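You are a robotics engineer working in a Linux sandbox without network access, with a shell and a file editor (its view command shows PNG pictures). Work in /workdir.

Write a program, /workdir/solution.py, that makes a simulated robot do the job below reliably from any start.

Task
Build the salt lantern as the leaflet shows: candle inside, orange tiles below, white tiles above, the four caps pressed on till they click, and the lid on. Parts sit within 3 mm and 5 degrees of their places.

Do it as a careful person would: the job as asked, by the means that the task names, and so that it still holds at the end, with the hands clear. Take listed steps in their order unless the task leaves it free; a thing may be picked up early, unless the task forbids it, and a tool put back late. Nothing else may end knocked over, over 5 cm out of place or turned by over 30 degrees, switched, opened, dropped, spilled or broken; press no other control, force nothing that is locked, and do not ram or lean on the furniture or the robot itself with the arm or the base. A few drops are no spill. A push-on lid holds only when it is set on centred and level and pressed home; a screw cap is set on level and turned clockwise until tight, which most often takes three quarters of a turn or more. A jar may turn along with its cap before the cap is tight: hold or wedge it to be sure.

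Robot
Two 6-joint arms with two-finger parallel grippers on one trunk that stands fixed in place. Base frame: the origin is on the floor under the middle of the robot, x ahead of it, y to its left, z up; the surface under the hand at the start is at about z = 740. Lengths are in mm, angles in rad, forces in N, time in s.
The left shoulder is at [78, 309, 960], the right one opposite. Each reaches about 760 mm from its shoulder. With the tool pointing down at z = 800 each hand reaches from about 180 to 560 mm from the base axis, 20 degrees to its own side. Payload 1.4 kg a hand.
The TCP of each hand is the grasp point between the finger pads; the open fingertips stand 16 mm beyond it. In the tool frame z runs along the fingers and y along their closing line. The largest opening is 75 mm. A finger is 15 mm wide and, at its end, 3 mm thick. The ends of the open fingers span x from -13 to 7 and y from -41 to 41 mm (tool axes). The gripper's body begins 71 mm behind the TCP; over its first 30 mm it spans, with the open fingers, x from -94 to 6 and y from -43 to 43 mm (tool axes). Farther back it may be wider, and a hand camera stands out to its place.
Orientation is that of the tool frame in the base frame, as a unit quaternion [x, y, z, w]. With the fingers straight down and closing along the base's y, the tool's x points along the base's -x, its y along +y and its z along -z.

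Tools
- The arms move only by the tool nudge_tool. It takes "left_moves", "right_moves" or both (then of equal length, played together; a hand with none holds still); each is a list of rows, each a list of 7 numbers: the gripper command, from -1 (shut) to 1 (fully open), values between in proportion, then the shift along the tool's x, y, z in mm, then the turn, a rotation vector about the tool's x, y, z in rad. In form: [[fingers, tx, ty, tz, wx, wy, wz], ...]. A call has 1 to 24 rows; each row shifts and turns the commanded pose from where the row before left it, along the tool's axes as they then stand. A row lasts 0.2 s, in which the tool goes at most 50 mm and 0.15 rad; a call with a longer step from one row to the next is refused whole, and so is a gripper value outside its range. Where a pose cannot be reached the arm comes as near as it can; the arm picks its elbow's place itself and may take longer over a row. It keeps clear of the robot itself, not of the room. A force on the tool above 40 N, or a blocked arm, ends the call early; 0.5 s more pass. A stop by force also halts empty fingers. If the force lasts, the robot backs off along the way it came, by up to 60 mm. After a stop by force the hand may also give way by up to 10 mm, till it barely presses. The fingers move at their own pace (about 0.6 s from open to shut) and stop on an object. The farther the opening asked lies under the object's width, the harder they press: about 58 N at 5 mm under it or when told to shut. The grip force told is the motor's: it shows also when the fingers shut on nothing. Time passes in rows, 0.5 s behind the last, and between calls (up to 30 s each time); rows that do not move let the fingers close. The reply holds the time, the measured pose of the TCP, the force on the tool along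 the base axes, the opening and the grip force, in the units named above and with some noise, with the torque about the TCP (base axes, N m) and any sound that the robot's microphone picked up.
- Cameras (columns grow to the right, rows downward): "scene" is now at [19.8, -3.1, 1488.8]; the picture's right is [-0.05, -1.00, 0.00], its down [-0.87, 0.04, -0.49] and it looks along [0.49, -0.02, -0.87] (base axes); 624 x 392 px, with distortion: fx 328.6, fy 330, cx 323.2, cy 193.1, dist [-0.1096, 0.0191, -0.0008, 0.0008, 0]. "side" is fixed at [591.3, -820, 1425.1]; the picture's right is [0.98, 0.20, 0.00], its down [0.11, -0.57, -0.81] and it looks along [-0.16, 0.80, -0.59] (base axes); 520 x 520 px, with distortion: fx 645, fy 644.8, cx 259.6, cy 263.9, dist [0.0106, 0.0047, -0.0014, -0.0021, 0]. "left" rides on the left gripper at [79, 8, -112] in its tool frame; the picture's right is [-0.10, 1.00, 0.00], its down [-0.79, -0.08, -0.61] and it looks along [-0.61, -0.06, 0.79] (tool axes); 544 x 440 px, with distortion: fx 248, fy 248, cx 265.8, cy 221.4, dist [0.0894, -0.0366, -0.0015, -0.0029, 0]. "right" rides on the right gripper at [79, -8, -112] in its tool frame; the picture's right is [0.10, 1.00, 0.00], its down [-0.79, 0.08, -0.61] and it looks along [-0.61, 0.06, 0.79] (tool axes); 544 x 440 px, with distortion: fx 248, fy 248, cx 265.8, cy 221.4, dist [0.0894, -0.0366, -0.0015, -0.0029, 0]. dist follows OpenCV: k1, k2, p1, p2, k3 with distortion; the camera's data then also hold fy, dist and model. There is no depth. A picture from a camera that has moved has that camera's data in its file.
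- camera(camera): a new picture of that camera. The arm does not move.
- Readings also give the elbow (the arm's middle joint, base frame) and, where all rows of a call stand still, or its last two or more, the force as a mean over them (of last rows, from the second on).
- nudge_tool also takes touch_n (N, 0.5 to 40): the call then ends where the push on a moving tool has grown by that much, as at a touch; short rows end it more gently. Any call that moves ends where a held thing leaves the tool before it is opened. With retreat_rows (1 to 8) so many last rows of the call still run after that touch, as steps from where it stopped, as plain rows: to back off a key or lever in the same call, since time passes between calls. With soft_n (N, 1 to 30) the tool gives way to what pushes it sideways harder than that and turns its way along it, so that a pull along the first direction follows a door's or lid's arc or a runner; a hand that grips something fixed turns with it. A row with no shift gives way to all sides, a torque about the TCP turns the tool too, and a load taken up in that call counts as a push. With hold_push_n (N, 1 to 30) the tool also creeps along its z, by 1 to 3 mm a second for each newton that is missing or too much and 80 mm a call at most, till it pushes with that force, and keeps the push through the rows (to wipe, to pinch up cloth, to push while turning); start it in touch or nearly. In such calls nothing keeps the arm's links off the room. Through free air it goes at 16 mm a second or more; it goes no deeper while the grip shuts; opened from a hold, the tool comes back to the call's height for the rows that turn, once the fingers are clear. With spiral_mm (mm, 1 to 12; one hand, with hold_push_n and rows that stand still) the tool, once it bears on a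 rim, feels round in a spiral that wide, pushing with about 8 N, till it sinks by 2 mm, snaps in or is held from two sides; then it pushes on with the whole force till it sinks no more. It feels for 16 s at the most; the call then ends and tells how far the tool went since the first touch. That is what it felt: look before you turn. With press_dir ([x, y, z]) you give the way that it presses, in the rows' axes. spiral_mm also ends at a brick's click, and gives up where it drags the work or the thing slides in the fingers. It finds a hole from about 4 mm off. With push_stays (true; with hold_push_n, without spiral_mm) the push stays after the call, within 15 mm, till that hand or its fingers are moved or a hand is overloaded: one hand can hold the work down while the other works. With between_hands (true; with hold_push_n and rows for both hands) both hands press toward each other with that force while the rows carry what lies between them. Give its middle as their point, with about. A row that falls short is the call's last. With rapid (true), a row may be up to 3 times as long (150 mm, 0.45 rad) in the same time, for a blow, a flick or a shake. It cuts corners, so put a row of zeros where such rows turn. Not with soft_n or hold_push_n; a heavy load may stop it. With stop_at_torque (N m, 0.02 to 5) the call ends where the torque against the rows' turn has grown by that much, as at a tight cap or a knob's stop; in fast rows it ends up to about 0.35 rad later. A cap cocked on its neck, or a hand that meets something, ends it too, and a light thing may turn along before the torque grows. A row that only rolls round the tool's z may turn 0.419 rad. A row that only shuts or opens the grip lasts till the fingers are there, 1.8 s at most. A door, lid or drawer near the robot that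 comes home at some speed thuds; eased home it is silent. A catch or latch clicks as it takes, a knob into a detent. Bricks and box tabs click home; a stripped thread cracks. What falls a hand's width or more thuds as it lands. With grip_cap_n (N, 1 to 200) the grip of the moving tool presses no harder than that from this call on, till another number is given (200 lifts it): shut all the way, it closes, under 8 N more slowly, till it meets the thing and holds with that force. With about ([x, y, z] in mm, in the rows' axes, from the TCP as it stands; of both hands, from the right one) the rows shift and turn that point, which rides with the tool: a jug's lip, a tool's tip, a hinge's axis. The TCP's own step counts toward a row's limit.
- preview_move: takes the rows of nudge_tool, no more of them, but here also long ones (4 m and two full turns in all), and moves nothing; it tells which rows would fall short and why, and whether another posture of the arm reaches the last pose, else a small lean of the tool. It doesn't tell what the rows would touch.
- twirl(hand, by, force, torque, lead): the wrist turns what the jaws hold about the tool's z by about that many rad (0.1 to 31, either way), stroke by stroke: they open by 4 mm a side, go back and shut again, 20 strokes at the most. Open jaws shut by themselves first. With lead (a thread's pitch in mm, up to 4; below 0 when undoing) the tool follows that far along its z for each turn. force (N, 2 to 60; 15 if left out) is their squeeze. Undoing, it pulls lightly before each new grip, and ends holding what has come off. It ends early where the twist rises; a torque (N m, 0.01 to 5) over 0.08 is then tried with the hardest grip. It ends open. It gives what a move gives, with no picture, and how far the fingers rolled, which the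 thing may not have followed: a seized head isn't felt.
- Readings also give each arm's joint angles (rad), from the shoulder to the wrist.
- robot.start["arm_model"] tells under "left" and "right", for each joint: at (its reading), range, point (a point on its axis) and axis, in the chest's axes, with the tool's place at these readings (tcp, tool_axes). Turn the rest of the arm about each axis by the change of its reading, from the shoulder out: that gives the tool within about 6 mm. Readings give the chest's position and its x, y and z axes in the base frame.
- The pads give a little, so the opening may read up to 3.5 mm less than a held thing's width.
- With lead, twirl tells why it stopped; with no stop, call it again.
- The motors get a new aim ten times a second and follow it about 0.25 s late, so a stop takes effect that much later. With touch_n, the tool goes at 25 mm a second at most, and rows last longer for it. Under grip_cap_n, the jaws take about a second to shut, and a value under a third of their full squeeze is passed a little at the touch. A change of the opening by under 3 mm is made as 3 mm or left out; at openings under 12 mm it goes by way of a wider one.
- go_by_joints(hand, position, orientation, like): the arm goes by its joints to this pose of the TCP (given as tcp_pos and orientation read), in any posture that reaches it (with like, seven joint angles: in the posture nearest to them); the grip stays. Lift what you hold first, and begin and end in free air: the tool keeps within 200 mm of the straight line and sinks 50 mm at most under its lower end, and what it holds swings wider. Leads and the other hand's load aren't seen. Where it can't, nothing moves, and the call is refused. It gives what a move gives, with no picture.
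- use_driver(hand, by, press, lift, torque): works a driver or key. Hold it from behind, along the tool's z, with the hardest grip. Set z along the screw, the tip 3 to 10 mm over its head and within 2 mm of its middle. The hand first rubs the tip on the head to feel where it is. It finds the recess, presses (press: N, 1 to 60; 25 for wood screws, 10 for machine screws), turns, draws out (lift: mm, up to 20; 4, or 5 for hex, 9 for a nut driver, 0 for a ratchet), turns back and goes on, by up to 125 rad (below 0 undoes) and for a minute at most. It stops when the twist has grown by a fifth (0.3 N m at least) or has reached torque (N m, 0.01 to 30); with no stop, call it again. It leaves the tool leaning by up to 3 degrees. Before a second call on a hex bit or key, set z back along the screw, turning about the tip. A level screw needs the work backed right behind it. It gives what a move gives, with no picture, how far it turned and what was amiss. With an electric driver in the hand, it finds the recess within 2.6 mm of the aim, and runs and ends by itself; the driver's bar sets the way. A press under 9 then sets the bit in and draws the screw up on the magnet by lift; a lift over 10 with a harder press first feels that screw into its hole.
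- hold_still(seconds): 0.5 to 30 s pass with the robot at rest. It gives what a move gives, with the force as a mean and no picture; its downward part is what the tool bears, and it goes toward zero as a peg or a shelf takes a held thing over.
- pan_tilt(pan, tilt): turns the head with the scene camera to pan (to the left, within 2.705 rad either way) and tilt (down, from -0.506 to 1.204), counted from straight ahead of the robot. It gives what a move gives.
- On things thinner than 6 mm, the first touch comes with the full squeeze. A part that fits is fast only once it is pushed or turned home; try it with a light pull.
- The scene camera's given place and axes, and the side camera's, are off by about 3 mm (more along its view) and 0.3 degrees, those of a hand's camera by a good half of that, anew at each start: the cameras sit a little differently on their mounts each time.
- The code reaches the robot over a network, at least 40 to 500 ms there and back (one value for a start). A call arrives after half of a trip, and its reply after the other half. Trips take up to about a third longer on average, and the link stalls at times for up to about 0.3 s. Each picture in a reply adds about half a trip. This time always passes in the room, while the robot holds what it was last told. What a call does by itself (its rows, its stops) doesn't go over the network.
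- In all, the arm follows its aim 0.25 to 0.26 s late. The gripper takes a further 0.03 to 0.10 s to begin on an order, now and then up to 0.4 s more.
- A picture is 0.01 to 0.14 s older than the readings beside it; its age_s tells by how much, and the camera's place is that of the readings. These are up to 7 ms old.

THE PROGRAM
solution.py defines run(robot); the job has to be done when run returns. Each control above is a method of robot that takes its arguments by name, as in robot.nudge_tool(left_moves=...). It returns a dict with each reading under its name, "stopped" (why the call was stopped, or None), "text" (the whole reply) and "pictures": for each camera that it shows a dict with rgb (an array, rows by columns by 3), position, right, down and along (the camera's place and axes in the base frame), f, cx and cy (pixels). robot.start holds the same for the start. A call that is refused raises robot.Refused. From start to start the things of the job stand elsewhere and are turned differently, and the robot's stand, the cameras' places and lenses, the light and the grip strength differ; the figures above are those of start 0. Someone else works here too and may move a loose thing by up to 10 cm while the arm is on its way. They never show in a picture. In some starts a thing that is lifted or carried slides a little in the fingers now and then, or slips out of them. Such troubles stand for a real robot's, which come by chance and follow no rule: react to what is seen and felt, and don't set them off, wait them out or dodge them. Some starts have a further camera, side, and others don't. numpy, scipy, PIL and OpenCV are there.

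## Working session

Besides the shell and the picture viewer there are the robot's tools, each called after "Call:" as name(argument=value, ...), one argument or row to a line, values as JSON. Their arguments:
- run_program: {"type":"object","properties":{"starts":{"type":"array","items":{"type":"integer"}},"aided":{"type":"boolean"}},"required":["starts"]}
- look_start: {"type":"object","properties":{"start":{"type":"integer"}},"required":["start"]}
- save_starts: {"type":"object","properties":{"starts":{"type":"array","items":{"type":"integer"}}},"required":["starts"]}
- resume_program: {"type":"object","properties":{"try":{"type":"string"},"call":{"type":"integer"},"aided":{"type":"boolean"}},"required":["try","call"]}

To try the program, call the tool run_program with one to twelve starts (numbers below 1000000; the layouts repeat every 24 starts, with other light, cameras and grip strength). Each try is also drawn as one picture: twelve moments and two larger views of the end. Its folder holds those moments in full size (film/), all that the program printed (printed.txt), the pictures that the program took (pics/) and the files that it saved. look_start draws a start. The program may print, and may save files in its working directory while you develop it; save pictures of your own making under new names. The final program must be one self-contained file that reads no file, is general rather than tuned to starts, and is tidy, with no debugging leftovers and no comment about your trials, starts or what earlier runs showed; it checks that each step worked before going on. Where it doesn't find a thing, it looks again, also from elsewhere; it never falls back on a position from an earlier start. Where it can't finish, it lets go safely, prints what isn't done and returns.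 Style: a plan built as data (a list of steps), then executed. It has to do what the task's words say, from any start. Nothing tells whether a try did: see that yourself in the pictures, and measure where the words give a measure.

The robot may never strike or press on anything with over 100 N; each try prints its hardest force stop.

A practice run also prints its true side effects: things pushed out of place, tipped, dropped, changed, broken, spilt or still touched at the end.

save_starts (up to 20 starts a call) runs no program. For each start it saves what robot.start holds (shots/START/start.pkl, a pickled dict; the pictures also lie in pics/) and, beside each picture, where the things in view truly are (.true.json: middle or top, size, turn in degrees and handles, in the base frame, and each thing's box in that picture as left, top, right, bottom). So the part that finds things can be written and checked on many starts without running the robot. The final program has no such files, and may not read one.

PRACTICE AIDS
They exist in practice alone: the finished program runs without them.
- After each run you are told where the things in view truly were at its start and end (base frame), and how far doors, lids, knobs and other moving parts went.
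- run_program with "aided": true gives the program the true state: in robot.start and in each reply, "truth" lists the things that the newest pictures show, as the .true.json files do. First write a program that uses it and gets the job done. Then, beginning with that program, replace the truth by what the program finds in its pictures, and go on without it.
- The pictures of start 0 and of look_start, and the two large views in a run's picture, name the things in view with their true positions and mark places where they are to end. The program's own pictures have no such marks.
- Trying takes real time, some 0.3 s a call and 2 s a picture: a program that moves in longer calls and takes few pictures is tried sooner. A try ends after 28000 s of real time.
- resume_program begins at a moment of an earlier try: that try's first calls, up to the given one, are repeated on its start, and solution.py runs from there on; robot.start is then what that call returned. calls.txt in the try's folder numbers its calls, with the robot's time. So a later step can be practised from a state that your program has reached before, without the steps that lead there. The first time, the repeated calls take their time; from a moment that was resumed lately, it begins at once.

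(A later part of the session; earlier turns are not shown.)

```bash
cd /workdir && wc -l src/*.py && cat tmp/go.sh && cat src/a_geom.py src/b_shapes.py
```

```text
   181 src/a_geom.py
   209 src/b_shapes.py
   278 src/c_vision.py
   312 src/d_world.py
   270 src/e_motion.py
   157 src/f_survey.py
   243 src/g_plan.py
   199 src/h_find.py
   193 src/i_hand.py
   181 src/j_run.py
   203 src/z_dev.py
  2426 total
#!/bin/bash
cd /workdir; cat src/[a-z]_*.py > solution.py; echo "DEV_CFG = ${1:-{\}}" >> solution.py; tail -1 solution.py; python3 -B -c "import solution"; python3 -m pyflakes solution.py 2>/dev/null
"""Builds the salt lantern: candle, posts, orange and white tiles, frame, caps and lid.

Every part has an edge model. Each picture is fitted with these models, and one Kalman
filter holds the poses of the parts together with the errors of the arms and cameras.
Lengths are in mm, and poses are 4 x 4 matrices in the base frame unless told otherwise.
"""
import contextlib
import copy
import functools
import itertools
import re
from dataclasses import dataclass, field
from types import SimpleNamespace

import cv2
import numpy as np
from scipy.ndimage import gaussian_filter
from scipy.sparse.csgraph import dijkstra
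from scipy.spatial import cKDTree
from scipy.spatial.transform import Rotation

TABLE = 740.0
MAT = 1.3                       # the mat hides this much of whatever stands on it
DEG = np.pi / 180
SIDES = {"left": 1, "right": -1}
CORNERS = ((-1, -1), (1, -1), (1, 1), (-1, 1))
X, Y, Z = 0, 1, 2


class Trouble(Exception):
    """A step can't go on the way it was planned."""


# ---------------------------------------------------------------- geometry

def shift(x=0.0, y=0.0, z=0.0):
    pose = np.eye(4)
    pose[:3, 3] = x, y, z
    return pose


def turn(axis, angle):
    """Rotation about X, Y or Z; an array of angles gives an array of poses."""
    angle = np.asarray(angle, float)
    pose = np.zeros(angle.shape + (4, 4)) + np.eye(4)
    i, j = (axis + 1) % 3, (axis + 2) % 3
    pose[..., i, i] = pose[..., j, j] = np.cos(angle)
    pose[..., j, i] = np.sin(angle)
    pose[..., i, j] = -np.sin(angle)
    return pose


def spot(x, y, z, yaw=0.0):
    return shift(x, y, z) @ turn(Z, yaw)


def to_pose(vector):
    """Pose from a shift and a rotation vector."""
    pose = shift(*vector[:3])
    pose[:3, :3] = cv2.Rodrigues(np.array(vector[3:], float))[0]
    return pose


def to_vector(pose):
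    return np.r_[pose[:3, 3], Rotation.from_matrix(pose[:3, :3]).as_rotvec()]


def inverse(pose):
    return np.linalg.inv(pose)


def apply(pose, points):
    """Points in a pose's parent axes; an array of poses gives a row of points for each."""
    offset = pose[:3, 3] if pose.ndim == 2 else pose[:, None, :3, 3]
    return np.asarray(points, float) @ pose[..., :3, :3].swapaxes(-1, -2) + offset


def yaw_of(pose):
    return np.arctan2(pose[1, 0], pose[0, 0])


def lean_of(pose):
    return np.arccos(np.clip(pose[2, 2], -1, 1))


def adjoint(pose):
    """Carries a small motion (shift, turn) from a pose's own axes to its parent's."""
    out = np.zeros((6, 6))
    out[:3, :3] = out[3:, 3:] = pose[:3, :3]
    out[:3, 3:] = np.cross(pose[:3, 3], pose[:3, :3].T).T
    return out


def spread(*values):
    """Six standard deviations, given in mm and degrees."""
    return np.array(values, float) * [1, 1, 1, DEG, DEG, DEG]


def between(start, end, count):
    """Poses along the straight way from start (left out) to end."""
    swing = to_vector(inverse(start) @ end)[3:]
    travel = end[:3, 3] - start[:3, 3]
    return np.array([shift(*travel * t) @ start @ to_pose(np.r_[0, 0, 0, swing * t])
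                     for t in np.arange(1, count + 1) / count])


# ---------------------------------------------------------------- kinematics

DOWN = np.diag([-1.0, 1, -1, 1])
WRIST_TO_TCP = shift(44, 0, 166.3)
UPPER_ARM, FOREARM, WRIST = 264.0, (245.0, 60.0), 74.0
LOWER_LIMITS = np.array([-2.583, -1.535, 0.24, -1.535, 0.035, -2.059])
UPPER_LIMITS = np.array([3.019, 2.059, 3.054, 1.535, 3.106, 2.059])


def pointing(heading, tilt):
    """Tool pointing down, then tilted so that the fingers reach out toward the heading."""
    return turn(Z, heading) @ turn(Y, -tilt) @ DOWN


def links(side, q):
    """Frames of the six joints and of the tool."""
    s, q = SIDES[side], np.moveaxis(np.asarray(q, float), -1, 0)
    steps = (shift(60, 300 * s, 960) @ turn(Z, -s * q[0]),
             shift(20) @ turn(Y, q[1]),
             shift(z=UPPER_ARM) @ turn(Y, q[2] - np.pi / 2),
             shift(FOREARM[0], 0, FOREARM[1]) @ turn(Y, q[3] - np.pi / 2),
             shift(z=-WRIST) @ turn(X, s * (q[4] - np.pi / 2)),
             turn(Z, s * q[5]),
             DOWN @ WRIST_TO_TCP)
    return list(itertools.accumulate(steps, np.matmul))


def tool_pose(side, q):
    return links(side, q)[-1]


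def joint_angles(side, pose):
    """Joint angles for one or many tool poses; NaN where a pose is out of reach."""
    s = SIDES[side]
    wrist = pose @ inverse(WRIST_TO_TCP) @ DOWN
    x, y, z = np.moveaxis(wrist[..., :3, 3] - [60, 300 * s, 960], -1, 0)
    azimuth = np.arctan2(y, x)
    m = turn(Z, -azimuth) @ wrist
    pitch = np.arctan2(m[..., 0, 2], m[..., 2, 2])
    out, up = np.hypot(x, y) - 20 + WRIST * np.sin(pitch), z + WRIST * np.cos(pitch)
    fore = np.hypot(*FOREARM)
    cos = (out ** 2 + up ** 2 - UPPER_ARM ** 2 - fore ** 2) / (2 * UPPER_ARM * fore)
    bend = np.arccos(np.where(abs(cos) <= 1, cos, np.nan))
    shoulder = np.arctan2(out, up) - np.arctan2(fore * np.sin(bend), UPPER_ARM + fore * cos)
    elbow = bend + np.arctan2(FOREARM[1], FOREARM[0])
    return np.stack([-s * azimuth, shoulder, elbow, pitch + np.pi - shoulder - elbow,
                     np.pi / 2 - s * np.arcsin(np.clip(m[..., 1, 2], -1, 1)),
                     s * np.arctan2(m[..., 1, 0], m[..., 1, 1])], -1)


def joint_room(q):
    """How far the joints are from their nearest limit, in rad; -1 if out of reach."""
    return np.nan_to_num(np.minimum(q - LOWER_LIMITS, UPPER_LIMITS - q).min(-1), nan=-1.0)


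def joint_twists(side, q):
    """Columns: the tool's motion (about the base's origin) for a turn of each joint."""
    s, frames = SIDES[side], links(side, q)
    axes = np.array([sign * frame[:3, axis] for frame, axis, sign
                     in zip(frames, (Z, Y, Y, Y, X, Z), (-s, 1, 1, 1, s, s))])
    return np.c_[np.cross([frame[:3, 3] for frame in frames[:6]], axes), axes].T


def joint_torques(twists, point, force):
    """Joint torques (N m) from a force (N) at a point."""
    return twists.T @ np.r_[force, np.cross(point, force)] / 1000


def gravity_torques(side, q, load):
    """Rough joint torques from the arm's own weight and a load (kg) in the fingers."""
    frames, twists = links(side, q), joint_twists(side, q)
    masses = ((1, 1.2, (0, 0, 130)), (2, 1.0, (130, 0, 40)), (3, 0.4, (0, 0, -50)),
              (6, 0.8, (-35, 0, -110)), (6, load, (0, 0, 0)))
    return sum(joint_torques(twists, apply(frames[link], centre), (0, 0, -9.8 * mass))
               * (np.arange(6) <= link) for link, mass, centre in masses)


# ---------------------------------------------------------------- shapes

SOCKET, SOCKET_FLOOR, RECESS_FLOOR, BASE_TOP = 47.0, 15.0, 19.5, 27.0
POST_LENGTH, PIN_TOP, PIN = 117.0, 138.0, 49.0
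TILE_HEIGHT, FRAME_HEIGHT, PLUG_HEIGHT, STAND_HEIGHT = 52.0, 11.0, 6.0, 14.0
FRAME_SEAT = SOCKET_FLOOR + POST_LENGTH
FRAME_TOP = FRAME_SEAT + FRAME_HEIGHT


def rectangle(a, b, x=0.0, y=0.0):
    return np.array(CORNERS) * [a, b] + [x, y]


def circle(radius, x=0.0, y=0.0, count=24):
    angles = np.arange(count) * 2 * np.pi / count
    radius *= 1 + (np.pi / count) ** 2 / 3
    return np.c_[x + radius * np.cos(angles), y + radius * np.sin(angles)]


def ring(outline, z):
    points = np.c_[outline, np.full(len(outline), z)]
    return np.stack([points, np.roll(points, -1, 0)], 1)


def uprights(outline, low, high):
    return np.array([[(x, y, low), (x, y, high)] for x, y in outline], float)


def prism(outline, low, high):
    return [ring(outline, low), ring(outline, high), uprights(outline, low, high)]


def box(a, b, low, high, x=0.0, y=0.0):
    return (x - a, y - b, low), (x + a, y + b, high)


def four_ways(a, b, low, high, x, y):
    """A box and its three copies, a quarter turn apart."""
    return [box(a, b, low, high, x, y), box(b, a, low, high, -y, x),
            box(a, b, low, high, -x, -y), box(b, a, low, high, y, -x)]


class Shape:
    """A part in its own axes, with the origin in the middle of its foot.

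    edges are what a camera sees of it; boxes and rods (x, y, radius, low, high) are
    what it hides; bulk is the boxes that a hand keeps clear of.
    """

    def __init__(self, colour, edges, boxes=(), rods=(), bulk=None, mass=0.0):
        self.colour, self.mass = colour, mass
        self.edges = np.concatenate([np.zeros((0, 2, 3)), *edges])
        self.boxes = np.array(boxes, float).reshape(-1, 2, 3)
        self.rods = np.array(rods, float).reshape(-1, 5)
        if bulk is None:
            bulk = list(boxes) + [box(r, r, low, high, x, y) for x, y, r, low, high in rods]
        self.bulk = np.array(bulk, float)
        self.low, self.high = self.bulk[:, 0].min(0), self.bulk[:, 1].max(0)
        self.centre = (self.low + self.high) / 2
        self.skin = np.concatenate([box_points(*corners, 11) for corners in self.bulk])

    def faces(self):
        """Points all over the part, and for each the outward normal times its share of the area."""
        gap, patches = np.linalg.norm(self.high - self.low) / 11, []
        for (low, high), axis, end in itertools.product(self.boxes, range(3), (0, 1)):
            counts = np.where(np.arange(3) == axis, 1, np.ceil((high - low) / gap).clip(2)).astype(int)
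            parts = (np.indices(counts).reshape(3, -1).T + 0.5) / counts
            parts[:, axis] = end
            area = np.delete(high - low, axis).prod() / len(parts) * (2 * end - 1)
            patches += [(low + part * (high - low), np.eye(3)[axis] * area) for part in parts]
        for (x, y, radius, low, high), (a, b) in itertools.product(self.rods, circle(1, count=12)):
            count = int((high - low) / gap) + 1
            patches += [((x + a * radius, y + b * radius, z), np.array([a, b, 0]) * np.pi * radius * (high - low) / 6 / count)
                        for z in low + (np.arange(count) + 0.5) / count * (high - low)]
            patches += [((x + 0.7 * a * radius, y + 0.7 * b * radius, z), (0, 0, sign * np.pi * radius ** 2 / 12))
                        for z, sign in ((low, -1), (high, 1))]
        return tuple(np.array(column) for column in zip(*patches))

    def edges_from(self, eye):
        """The fixed edges and the outlines that the rods show to an eye."""
        edges = [self.edges]
        for x, y, radius, low, high in self.rods[self.rods[:, 4] - self.rods[:, 3] > 7]:
            away = eye[:2] - (x, y)
            angles = (np.arctan2(away[1], away[0]) + np.array([1, -1])
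                      * np.arccos(min(1, radius / (np.linalg.norm(away) + 1e-6))))
            sides = np.c_[x + radius * np.cos(angles), y + radius * np.sin(angles)]
            edges.append(uprights(sides, low + 1, high - 1))
        return np.concatenate(edges)

    def depth(self, eye, rays, skin=0.15):
        """How far each unit ray from the eye runs before it enters the part."""
        slope = 1 / np.where(abs(rays) < 1e-9, 1e-9, rays)
        a = (self.boxes[:, None, 0] + skin - eye) * slope
        b = (self.boxes[:, None, 1] - skin - eye) * slope
        enter, leave = list(np.minimum(a, b).max(2)), list(np.maximum(a, b).min(2))
        for x, y, radius, low, high in self.rods:
            away = eye[:2] - (x, y)
            flat, along = (rays[:, :2] ** 2).sum(1) + 1e-12, rays[:, :2] @ away
            root = np.sqrt(np.maximum(along ** 2 - flat * (away @ away - (radius - 2 * skin) ** 2), 0))
            a, b = (low + skin - eye[2]) * slope[:, 2], (high - skin - eye[2]) * slope[:, 2]
            enter.append(np.maximum((-along - root) / flat, np.minimum(a, b)))
            leave.append(np.minimum((-along + root) / flat, np.maximum(a, b)))
        enter, leave = np.array(enter), np.array(leave)
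        return np.where((enter < leave) & (leave > 0), enter, np.inf).min(0, initial=np.inf)


def box_points(low, high, gap):
    """Points on the faces of a box."""
    axes = [np.linspace(a, b, int(np.ceil((b - a) / gap)) + 1) for a, b in zip(low, high)]
    points = np.stack(np.meshgrid(*axes), -1).reshape(-1, 3)
    return points[((points == low) | (points == high)).any(1)]


def base_shape():
    sockets = [rectangle(11.55, 11.55, a * SOCKET, b * SOCKET) for a, b in CORNERS]
    edges = prism(rectangle(69.9, 69.9), 0, BASE_TOP) + [ring(circle(20), BASE_TOP)]
    edges += [ring(circle(20), RECESS_FLOOR)] + [ring(socket, BASE_TOP) for socket in sockets]
    boxes = [box(69.9, 69.9, 0, SOCKET_FLOOR)] + four_ways(5.675, 69.9, 0, BASE_TOP, 64.225, 0)
    boxes += four_ways(24.95, 35.45, 0, BASE_TOP, 44.95, 0) + four_ways(3, 3, 0, BASE_TOP, 17.3, 17.3)
    return Shape("slate", edges, boxes, bulk=[box(70, 70, 0, BASE_TOP)])


def post_shape():
    w, g, d = 10.85, 4.5, 6.0
    outline = [(-w, -w), (w, -w), (w, -g), (d, -g), (d, g), (w, g),
               (w, w), (g, w), (g, d), (-g, d), (-g, w), (-w, w)]
    boxes = [((x0, y0, 0), (x1, y1, POST_LENGTH)) for x0, y0, x1, y1
             in ((-w, -w, d, d), (-w, -w, w, -g), (-w, -w, -g, w), (g, g, w, w))]
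    return Shape("walnut", prism(outline, 0, POST_LENGTH) + [ring(circle(2.2, -2, -2, 8), PIN_TOP)],
                 boxes, [(-2, -2, 3, POST_LENGTH, PIN_TOP)],
                 [box(11, 11, 0, POST_LENGTH), box(3, 3, POST_LENGTH, PIN_TOP, -2, -2)], mass=0.04)


def frame_shape():
    edges = prism(rectangle(63, 63), 0, FRAME_HEIGHT) + prism(rectangle(30, 30), 0, FRAME_HEIGHT)[:2]
    edges += [ring(circle(4.1, a * PIN, b * PIN, 12), FRAME_HEIGHT) for a, b in CORNERS]
    return Shape("walnut", edges, four_ways(16.5, 63, 0, FRAME_HEIGHT, 46.5, 0), mass=0.09)


def lid_shape():
    dots = [ring(circle(2.62, x, y, 8), 9.45) for x, y in circle(22.46, count=12)]
    return Shape("brass", [ring(rectangle(34.9, 34.9), 8.9), ring(circle(8.35), 30)] + dots,
                 [box(34.9, 34.9, PLUG_HEIGHT, 8.9), box(29, 29, 0, PLUG_HEIGHT)],
                 [(0, 0, 9.85, 18.5, 29.8)], mass=0.2)


def block_shape(colour, a, b, height, mass=0.0):
    return Shape(colour, prism(rectangle(a, b), 0, height), [box(a, b, 0, height)], mass=mass)


SHAPES = {
    "base": base_shape(),
    "holder": block_shape("wood", 65, 65, 28.9),
    "rack": block_shape("wood", 114.9, 84.9, 25),
    "stand": Shape("wood", [], [box(48, 48, 0, STAND_HEIGHT - 0.5)]),
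    "post": post_shape(),
    "orange tile": block_shape("orange", 39.9, 3.7, TILE_HEIGHT, 0.07),
    "white tile": block_shape("white", 39.9, 3.7, TILE_HEIGHT, 0.07),
    "frame": frame_shape(),
    "lid": lid_shape(),
    "candle": Shape("white", [ring(circle(19), 0), ring(circle(19), 43.4)],
                    rods=[(0, 0, 19, 0, 43.4), (0, 0, 4, 43.4, 50), (0, 0, 3, 50, 56.9)],
                    bulk=[box(19, 19, 0, 44), box(4, 4, 44, 62)], mass=0.04),
    "cap": Shape("brass", [ring(circle(9, count=16), 0), ring(circle(9, count=16), 11.9),
                           ring(circle(4, count=12), 17)],
                 rods=[(0, 0, 9, 0, 11.9), (0, 0, 6.5, 11.9, 14.5), (0, 0, 4, 14.5, 17)],
                 bulk=[box(9, 9, 0, 17)], mass=0.03),
}

# A finger in slices along the tool's z: z, near x, far x, thickness.
FINGER = np.array([(16.5, 6.5, 3, 2.7), (14, 6.7, -7.5, 3.1), (4.6, 7, -17.5, 4.6), (-12.7, 7.7, -30, 7.3),
                   (-51, 8, -56.5, 23.5), (-71, 10, -70, 25)])
FINGER_OUTLINE = np.array([(7.8, 21, -45.6), (7.7, 7.3, -12.75), (6.6, 2.75, 16.65), (5.9, 0.05, 16.5),
                           (-7.5, 0.25, 13.9), (-17.5, 0.7, 4.6), (-37, 1.15, -23.1)])
PALM = (-94, -50, -101), (10, 50, -71)
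FOREARM_SPHERES = np.array([(t * FOREARM[0], 0, t * FOREARM[1], 55) for t in np.linspace(0, 1, 5)])


def fingers_shape(width):
    """The outline that a hand's camera sees of its own fingers."""
    outline = FINGER_OUTLINE + [0, width / 2, 0]
    edges = np.stack([outline[:-1], outline[1:]], 1)
    return Shape("slate", [edges, edges * [1, -1, 1]], [PALM])


def finger_slices(width):
    """Corner points of each slice of each finger, in the tool's axes."""
    return np.array([[[(x, sign * (width / 2 + y), z) for x in (near, far) for y in (0, thick)]
                      for z, near, far, thick in FINGER] for sign in (1, -1)])


@functools.lru_cache(None)
def hand_spheres(side, width):
    """The hand as spheres (x, y, z, radius) in the tool's axes."""
    points = [box_points(*PALM, 13)]
    for z in (16.5, 14, 9, 3, -4, -12, -21, -31, -41, -51, -61):
        near, far, thick = (np.interp(-z, -FINGER[:, 0], FINGER[:, i]) for i in (1, 2, 3))
        points += [[(x, sign * (width / 2 + y), z)] for sign in (1, -1) for y in (0, thick)
                   for x in np.linspace(far, near, int((near - far) / 9) + 2)]
    points.append([(x, y, z) for x, z in ((10, -60), (10, -66), (10, -77), (10, -90))
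                   for y in np.linspace(-40, 40, 13)])
    points = np.concatenate(points)
    camera = np.array([86, 8 * SIDES[side], -121])
    bar = [(*(camera + t * ((-10, 0, -135) - camera)), 7) for t in np.linspace(0.2, 1, 8)]
    wrist = [(-44, 0, z, 42) for z in (-120, -160, -200)]
    return np.r_[np.c_[points, np.zeros(len(points))], [(*camera, 18)], bar, wrist]
```

```bash
cd /workdir && cat src/e_motion.py
```

```text
# ---------------------------------------------------------------- moving

STIFFNESS = np.array([80, 80, 80, 10, 10, 10.0])                    # N m for each rad
STICTION = np.array([0.2, 0.4, -0.45, 0.55, 0.4, 0.35]) * DEG       # about what a joint stays behind
FULL_OPENING = 75.0
PARKED = {"left": spot(275, 385, 975) @ DOWN, "right": spot(215, -500, 975) @ DOWN}
HAND_BULK = np.array([((-95, -65, -240), (15, 65, 17)), ((0, -30, -145), (105, 30, -100))], float)


def other_side(side):
    return next(name for name in SIDES if name != side)


@dataclass(eq=False)
class Obstacle:
    pose: np.ndarray
    boxes: np.ndarray
    owner: object = None


def gaps(tools, spheres, obstacles, far=40.0):
    """For each tool pose, the gap between the spheres and each obstacle, up to far."""
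    points = apply(tools, spheres[:, :3])
    low, high = (points - spheres[:, 3:]).min(1) - far, (points + spheres[:, 3:]).max(1) + far
    out = np.full((len(tools), len(obstacles)), float(far))
    for index, obstacle in enumerate(obstacles):
        for corners in obstacle.boxes:
            middle, half = apply(obstacle.pose, corners.mean(0)), (corners[1] - corners[0]) / 2
            extent = abs(obstacle.pose[:3, :3]) @ half
            near = ((middle + extent > low) & (middle - extent < high)).all(1)
            if near.any():
                beyond = abs((points[near] - middle) @ obstacle.pose[:3, :3]) - half
                gap = np.linalg.norm(beyond.clip(0), axis=2) + beyond.max(2).clip(None, 0) - spheres[:, 3]
                out[near, index] = np.minimum(out[near, index], gap.min(1))
    return out


def find_route(side, start, goal, spheres, obstacles, rng, wanted=16.0):
    """Joint waypoints from one tool pose to another that keep clear of the obstacles.

    Near its ends, a route may pass an obstacle as closely as those ends do.
    """
    ends = np.array([start, goal])
    end_gaps = np.minimum(gaps(ends, spheres, obstacles) - 1.5, wanted)

    def is_free(a, b, near):
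        tools = tool_pose(side, np.linspace(a, b, int(abs(a - b).max() / 0.02) + 3))
        away = np.linalg.norm(tools[:, None, :3, 3] - ends[:, :3, 3], axis=2)
        needed = (end_gaps + 0.2 * (away[..., None] - near).clip(0)).min(1).clip(None, wanted)
        return (gaps(tools, spheres, obstacles, wanted + 1) >= needed).all()

    poses = [start, goal] + [shift(z=up) @ end for end in ends for up in (25, 50, 80, 110, 150, 190)]
    for near in (12, 40, 80, 120):
        nodes = joint_angles(side, np.array(poses))
        usable = (joint_room(nodes) > 0.07) & (gaps(np.array(poses), spheres, obstacles).min(1) > end_gaps.min())
        nodes = nodes[usable | (np.arange(len(nodes)) < 2)]
        tips = tool_pose(side, nodes)[:, :3, 3]
        cost = (np.linalg.norm(tips[:, None] - tips, axis=2) + 100 * abs(nodes[:, None] - nodes).max(2) + 30)
        checked = np.eye(len(nodes), dtype=bool)
        while (~checked).any() and checked.sum() < 500:
            lengths, before = dijkstra(cost, indices=0, return_predecessors=True)
            if not np.isfinite(lengths[1]):
                break
            path = [1]
            while path[0]:
                path.insert(0, before[path[0]])
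            for a, b in zip(path, path[1:]):
                if not checked[a, b]:
                    checked[a, b] = checked[b, a] = True
                    if not is_free(nodes[a], nodes[b], near):
                        cost[a, b] = cost[b, a] = 0
                        break
            else:
                return nodes[path]
        for _ in range(25):
            pose = between(start, goal, 8)[rng.integers(8)]
            pose[:3, 3] += rng.uniform((-160, -90, 0), (90, 90, 200))
            poses.append(pose @ turn(Y, rng.uniform(-0.3, 0.4)))
    raise Trouble(f"no free way for the {side} hand")


class Palette:
    """Learns from pictures of known things which tones each colour takes on, and how far the mat goes."""
    lowest, steps, size = np.array([-3.2, -3.2, -0.45]), np.array([0.15, 0.08, 0.02]), (32, 48, 40)

    def __init__(self):
        self.counts = {name: np.zeros(self.size) for name in COLOURS}
        self.mat = np.array([(400, 0), (400, 0)], float)

    def bins(self, view):
        bins = ((view.tones - self.lowest) / self.steps).astype(int)
        return np.ravel_multi_index(np.moveaxis(bins, -1, 0), self.size, "clip")

    def likelihood(self, view, name):
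        return gaussian_filter(self.counts[name], 1.0).ravel()[self.bins(view)] / (self.counts[name].sum() + 1)

    def study(self, rig, view):
        """Learns from a picture, and returns what the known things should look like in it."""
        camera, rays, size = rig.world.camera(view), view.rays(), view.clear.shape
        depth = ((camera[2, 3] - TABLE) / (-rays @ camera[2, :3]).clip(0.05)).reshape(size)
        colours = np.full(size, "mat", "U8")
        for thing in rig.world.things:
            own = depth_in([(thing.shape, rig.world.pose(thing))], camera, rays).reshape(size)
            colours[own < depth], depth = thing.shape.colour, np.minimum(own, depth)
        points = apply(camera, rays.reshape(size + (3,)) * depth[..., None])
        flat, area = points[..., :2], np.reshape(WORK_AREA, (2, 2)).T
        mat = (colours == "mat") & (view.colour("mat") > 0.9) & ((flat > area[0]) & (flat < area[1])).all(2)
        mat = np.r_[self.mat, flat[cv2.erode(mat * view.clear, np.ones((9, 9))) > 0]]
        self.mat = np.array([mat.min(0), mat.max(0)])
        leaflet = rig.room["leaflet"]
        open_air = depth_in([(Shape(None, [], leaflet.boxes), leaflet.pose)], camera, rays).reshape(size) > depth + 10
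        within = ((flat > self.mat[0]) & (flat < self.mat[1])).all(2) * open_air * view.clear
        masks = {name: (colours == name).astype(np.uint8) for name in COLOURS}
        for name, mask in masks.items():
            seen = self.bins(view)[cv2.erode(mask, np.ones((3, 3))) * within > 0]
            self.counts[name] += np.bincount(seen, minlength=np.prod(self.size)).reshape(self.size)
        return SimpleNamespace(depth=depth, points=points, within=within, masks=masks)


class Rig:
    """The robot, driven in true poses: the world model's errors are taken out of each command."""

    def __init__(self, robot):
        self.robot, self.world, self.palette, self.room = robot, World(), Palette(), {}
        self.unease = 0.0       # how much chance goes into the choice of grasps, so that a new try differs
        self.heard = ""         # what the replies have told since this was last emptied
        self.note(robot.start)
        self.command = {side: self.reading(side) for side in SIDES}
        self.opening = dict.fromkeys(SIDES, FULL_OPENING)
        self.trim = {side: np.zeros(6) for side in SIDES}
        for side in SIDES:
            self.world.view(side, robot.start["pictures"][side])

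    def note(self, reply):
        self.reply = reply
        for side, arm in self.world.arms.items():
            arm.q, arm.width = joint_angles(side, self.reading(side)), reply[side + "_gripper_width"]
            if np.isnan(arm.q).any():
                arm.q = np.delete(reply[side + "_joint angles"], 2)

    def reading(self, side):
        pose = shift(*self.reply[side + "_tcp_pos"])
        pose[:3, :3] = Rotation.from_quat(self.reply[side + "_orientation"]).as_matrix()
        return pose

    def play(self, side, joints):
        """Commands one set of joint angles a row."""
        poses, rows = [], []
        for pose in tool_pose(side, np.clip(joints, LOWER_LIMITS + 0.01, UPPER_LIMITS - 0.01)):
            last = poses[-1] if poses else self.command[side]
            step = to_vector(inverse(last) @ pose)
            poses += list(between(last, pose, int(max(np.linalg.norm(step[:3]) / 48, np.linalg.norm(step[3:]) / 0.145)) + 1))
        for last, pose in zip([self.command[side]] + poses, poses):
            rows.append([self.opening[side] / FULL_OPENING * 2 - 1] + to_vector(inverse(last) @ pose).tolist())
        for first in range(0, len(rows), 24):
            self.note(self.robot.nudge_tool(**{side + "_moves": rows[first:first + 24]}))
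            self.command[side] = poses[min(first + 24, len(rows)) - 1]
            self.heard += self.reply["text"]
            if self.reply["stopped"] or "out of reach" in self.reply["text"]:
                self.command[side], self.trim[side] = self.reading(side), np.zeros(6)
                raise Trouble(f"the {side} arm fell short: {self.reply['stopped'] or 'out of reach'}")

    def commanded(self, side):
        return joint_angles(side, self.command[side])

    def joints_for(self, side, pose, force=(0, 0, 0)):
        """The command that brings the tool truly to a pose, and has it push there with a force."""
        q = joint_angles(side, pose)
        if joint_room(q) < 0:
            raise Trouble(f"the {side} arm can't reach that far")
        point, held = pose[:3, 3], self.world.held(side)
        weight = (0, 0, 9.8 * held.shape.mass if held else 0)
        give = joint_torques(joint_twists(side, q), point, np.add(force, weight)) / STIFFNESS
        return q - self.world.joint_error(side, q) @ self.world.x + give + self.trim[side]

    def sweep(self, side, waypoints, pace=30.0, rest=1):
        """Goes through joint waypoints, easing in and out of each."""
        joints = [self.commanded(side)]
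        for goal in waypoints:
            step = to_vector(inverse(tool_pose(side, joints[-1])) @ tool_pose(side, goal))
            count = int(max(np.linalg.norm(step[:3]), 330 * np.linalg.norm(step[3:])) / pace) + 2
            eased = (1 - np.cos(np.pi * np.arange(1, count + 1) / count)) / 2
            joints += list(joints[-1] + eased[:, None] * (goal - joints[-1]))
        self.play(side, joints[1:] + joints[-1:] * rest)

    def glide(self, side, pose, pace=12.0, rest=1):
        """Goes straight to a pose."""
        goal = tool_pose(side, self.joints_for(side, pose))
        count = int(np.linalg.norm(goal[:3, 3] - self.command[side][:3, 3]) / pace) + 1
        joints = joint_angles(side, between(self.command[side], goal, count))
        joints = list(joints[~np.isnan(joints).any(1)])
        self.play(side, joints + joints[-1:] * rest)

    def creep(self, side, pose, rows, force=(0, 0, 0), calm=True):
        """Goes a short way, shaking the joints a little so that their friction doesn't hold them back."""
        start, goal = self.commanded(side), self.joints_for(side, pose, force)
        shakes = [3] * rows + [2, 1, 0, 0] * calm
        self.play(side, [start + (goal - start) * min(1, (row + 1) / rows) + STICTION * size * (-1) ** row
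                         for row, size in enumerate(shakes)] + [goal] * (not calm))

    def settle(self, side, pose, tolerance, point, tries=3):
        """Works a point of the tool up to its place; tells whether it had to move."""
        for attempt in range(tries):
            if np.linalg.norm(apply(self.world.tool(side), point) - apply(pose, point)) < tolerance:
                return attempt > 0
            if attempt:
                self.trim[side] += 0.6 * np.clip(joint_angles(side, pose) - self.world.true_joints(side), -0.01, 0.01)
            self.creep(side, pose, 2)
        return True

    def grip(self, side, opening, rest=2):
        self.opening[side] = opening
        self.play(side, [self.commanded(side)] * rest)
        return self.world.arms[side].width

    def back_off(self, side, height):
        """Goes straight up, gently at first."""
        tool = self.world.tool(side)
        self.creep(side, shift(z=15) @ tool, 3, calm=False)
        self.glide(side, shift(z=height) @ tool)

    def standing(self, without=()):
        """The room and the things at rest in it, as obstacles."""
        return [*self.room.values(), *(Obstacle(self.world.pose(thing), thing.shape.bulk, thing)
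                                       for thing in self.world.things if not thing.hand and thing not in without)]

    def obstacles(self, side):
        """Everything that a hand has to keep clear of."""
        return self.standing() + [Obstacle(self.world.tool(other_side(side)), HAND_BULK)]

    def leeway(self, side, tools):
        """How far the joints stay from their limits at each tool pose; -1 if the arm doesn't fit there."""
        q = joint_angles(side, tools)
        forearms = links(side, np.nan_to_num(q))[2]
        fits = gaps(forearms, FOREARM_SPHERES, [self.room["wall"], self.room["leaflet"]]).min(1) > 20
        q -= self.world.x[self.world.arms[side].offset]
        return np.where(fits, np.minimum(joint_room(q), np.nan_to_num(q[:, 2] - LOWER_LIMITS[2] - 0.2)), -1)

    def travel(self, side, goal):
        """Goes to a pose through free air."""
        spheres, held = hand_spheres(side, round(max(self.world.arms[side].width, self.opening[side]))), self.world.held(side)
        if held:
            skin = apply(self.world.local(held), held.shape.skin)
            spheres = np.r_[spheres, np.c_[skin, np.zeros(len(skin))]]
        self.trim[side] = np.zeros(6)
        self.joints_for(side, goal)
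        route = find_route(side, self.world.tool(side), goal, spheres, self.obstacles(side), self.world.rng)
        self.sweep(side, [self.joints_for(side, tool_pose(side, q)) for q in route[1:]], 24.0 if held else 30.0, 2)

    def is_parked(self, side):
        return np.linalg.norm(self.world.tool(side)[:3, 3] - PARKED[side][:3, 3]) < 30

    def park(self, side):
        if not self.is_parked(side):
            self.travel(side, PARKED[side])

    def picture(self, name, fingers=False):
        view = self.world.view(name, self.robot.camera(camera=name)["pictures"][name])
        if fingers:
            self.world.fit_fingers(view)
        self.world.blank_robot(view)
        return view

    def look(self, name, but=(), fingers=False):
        """Takes a picture and fits all things at rest to it, but for some."""
        view = self.picture(name, fingers)
        view.placed = self.world.fit(view, [t for t in self.world.things if not t.hand and t not in but])
        return view
```

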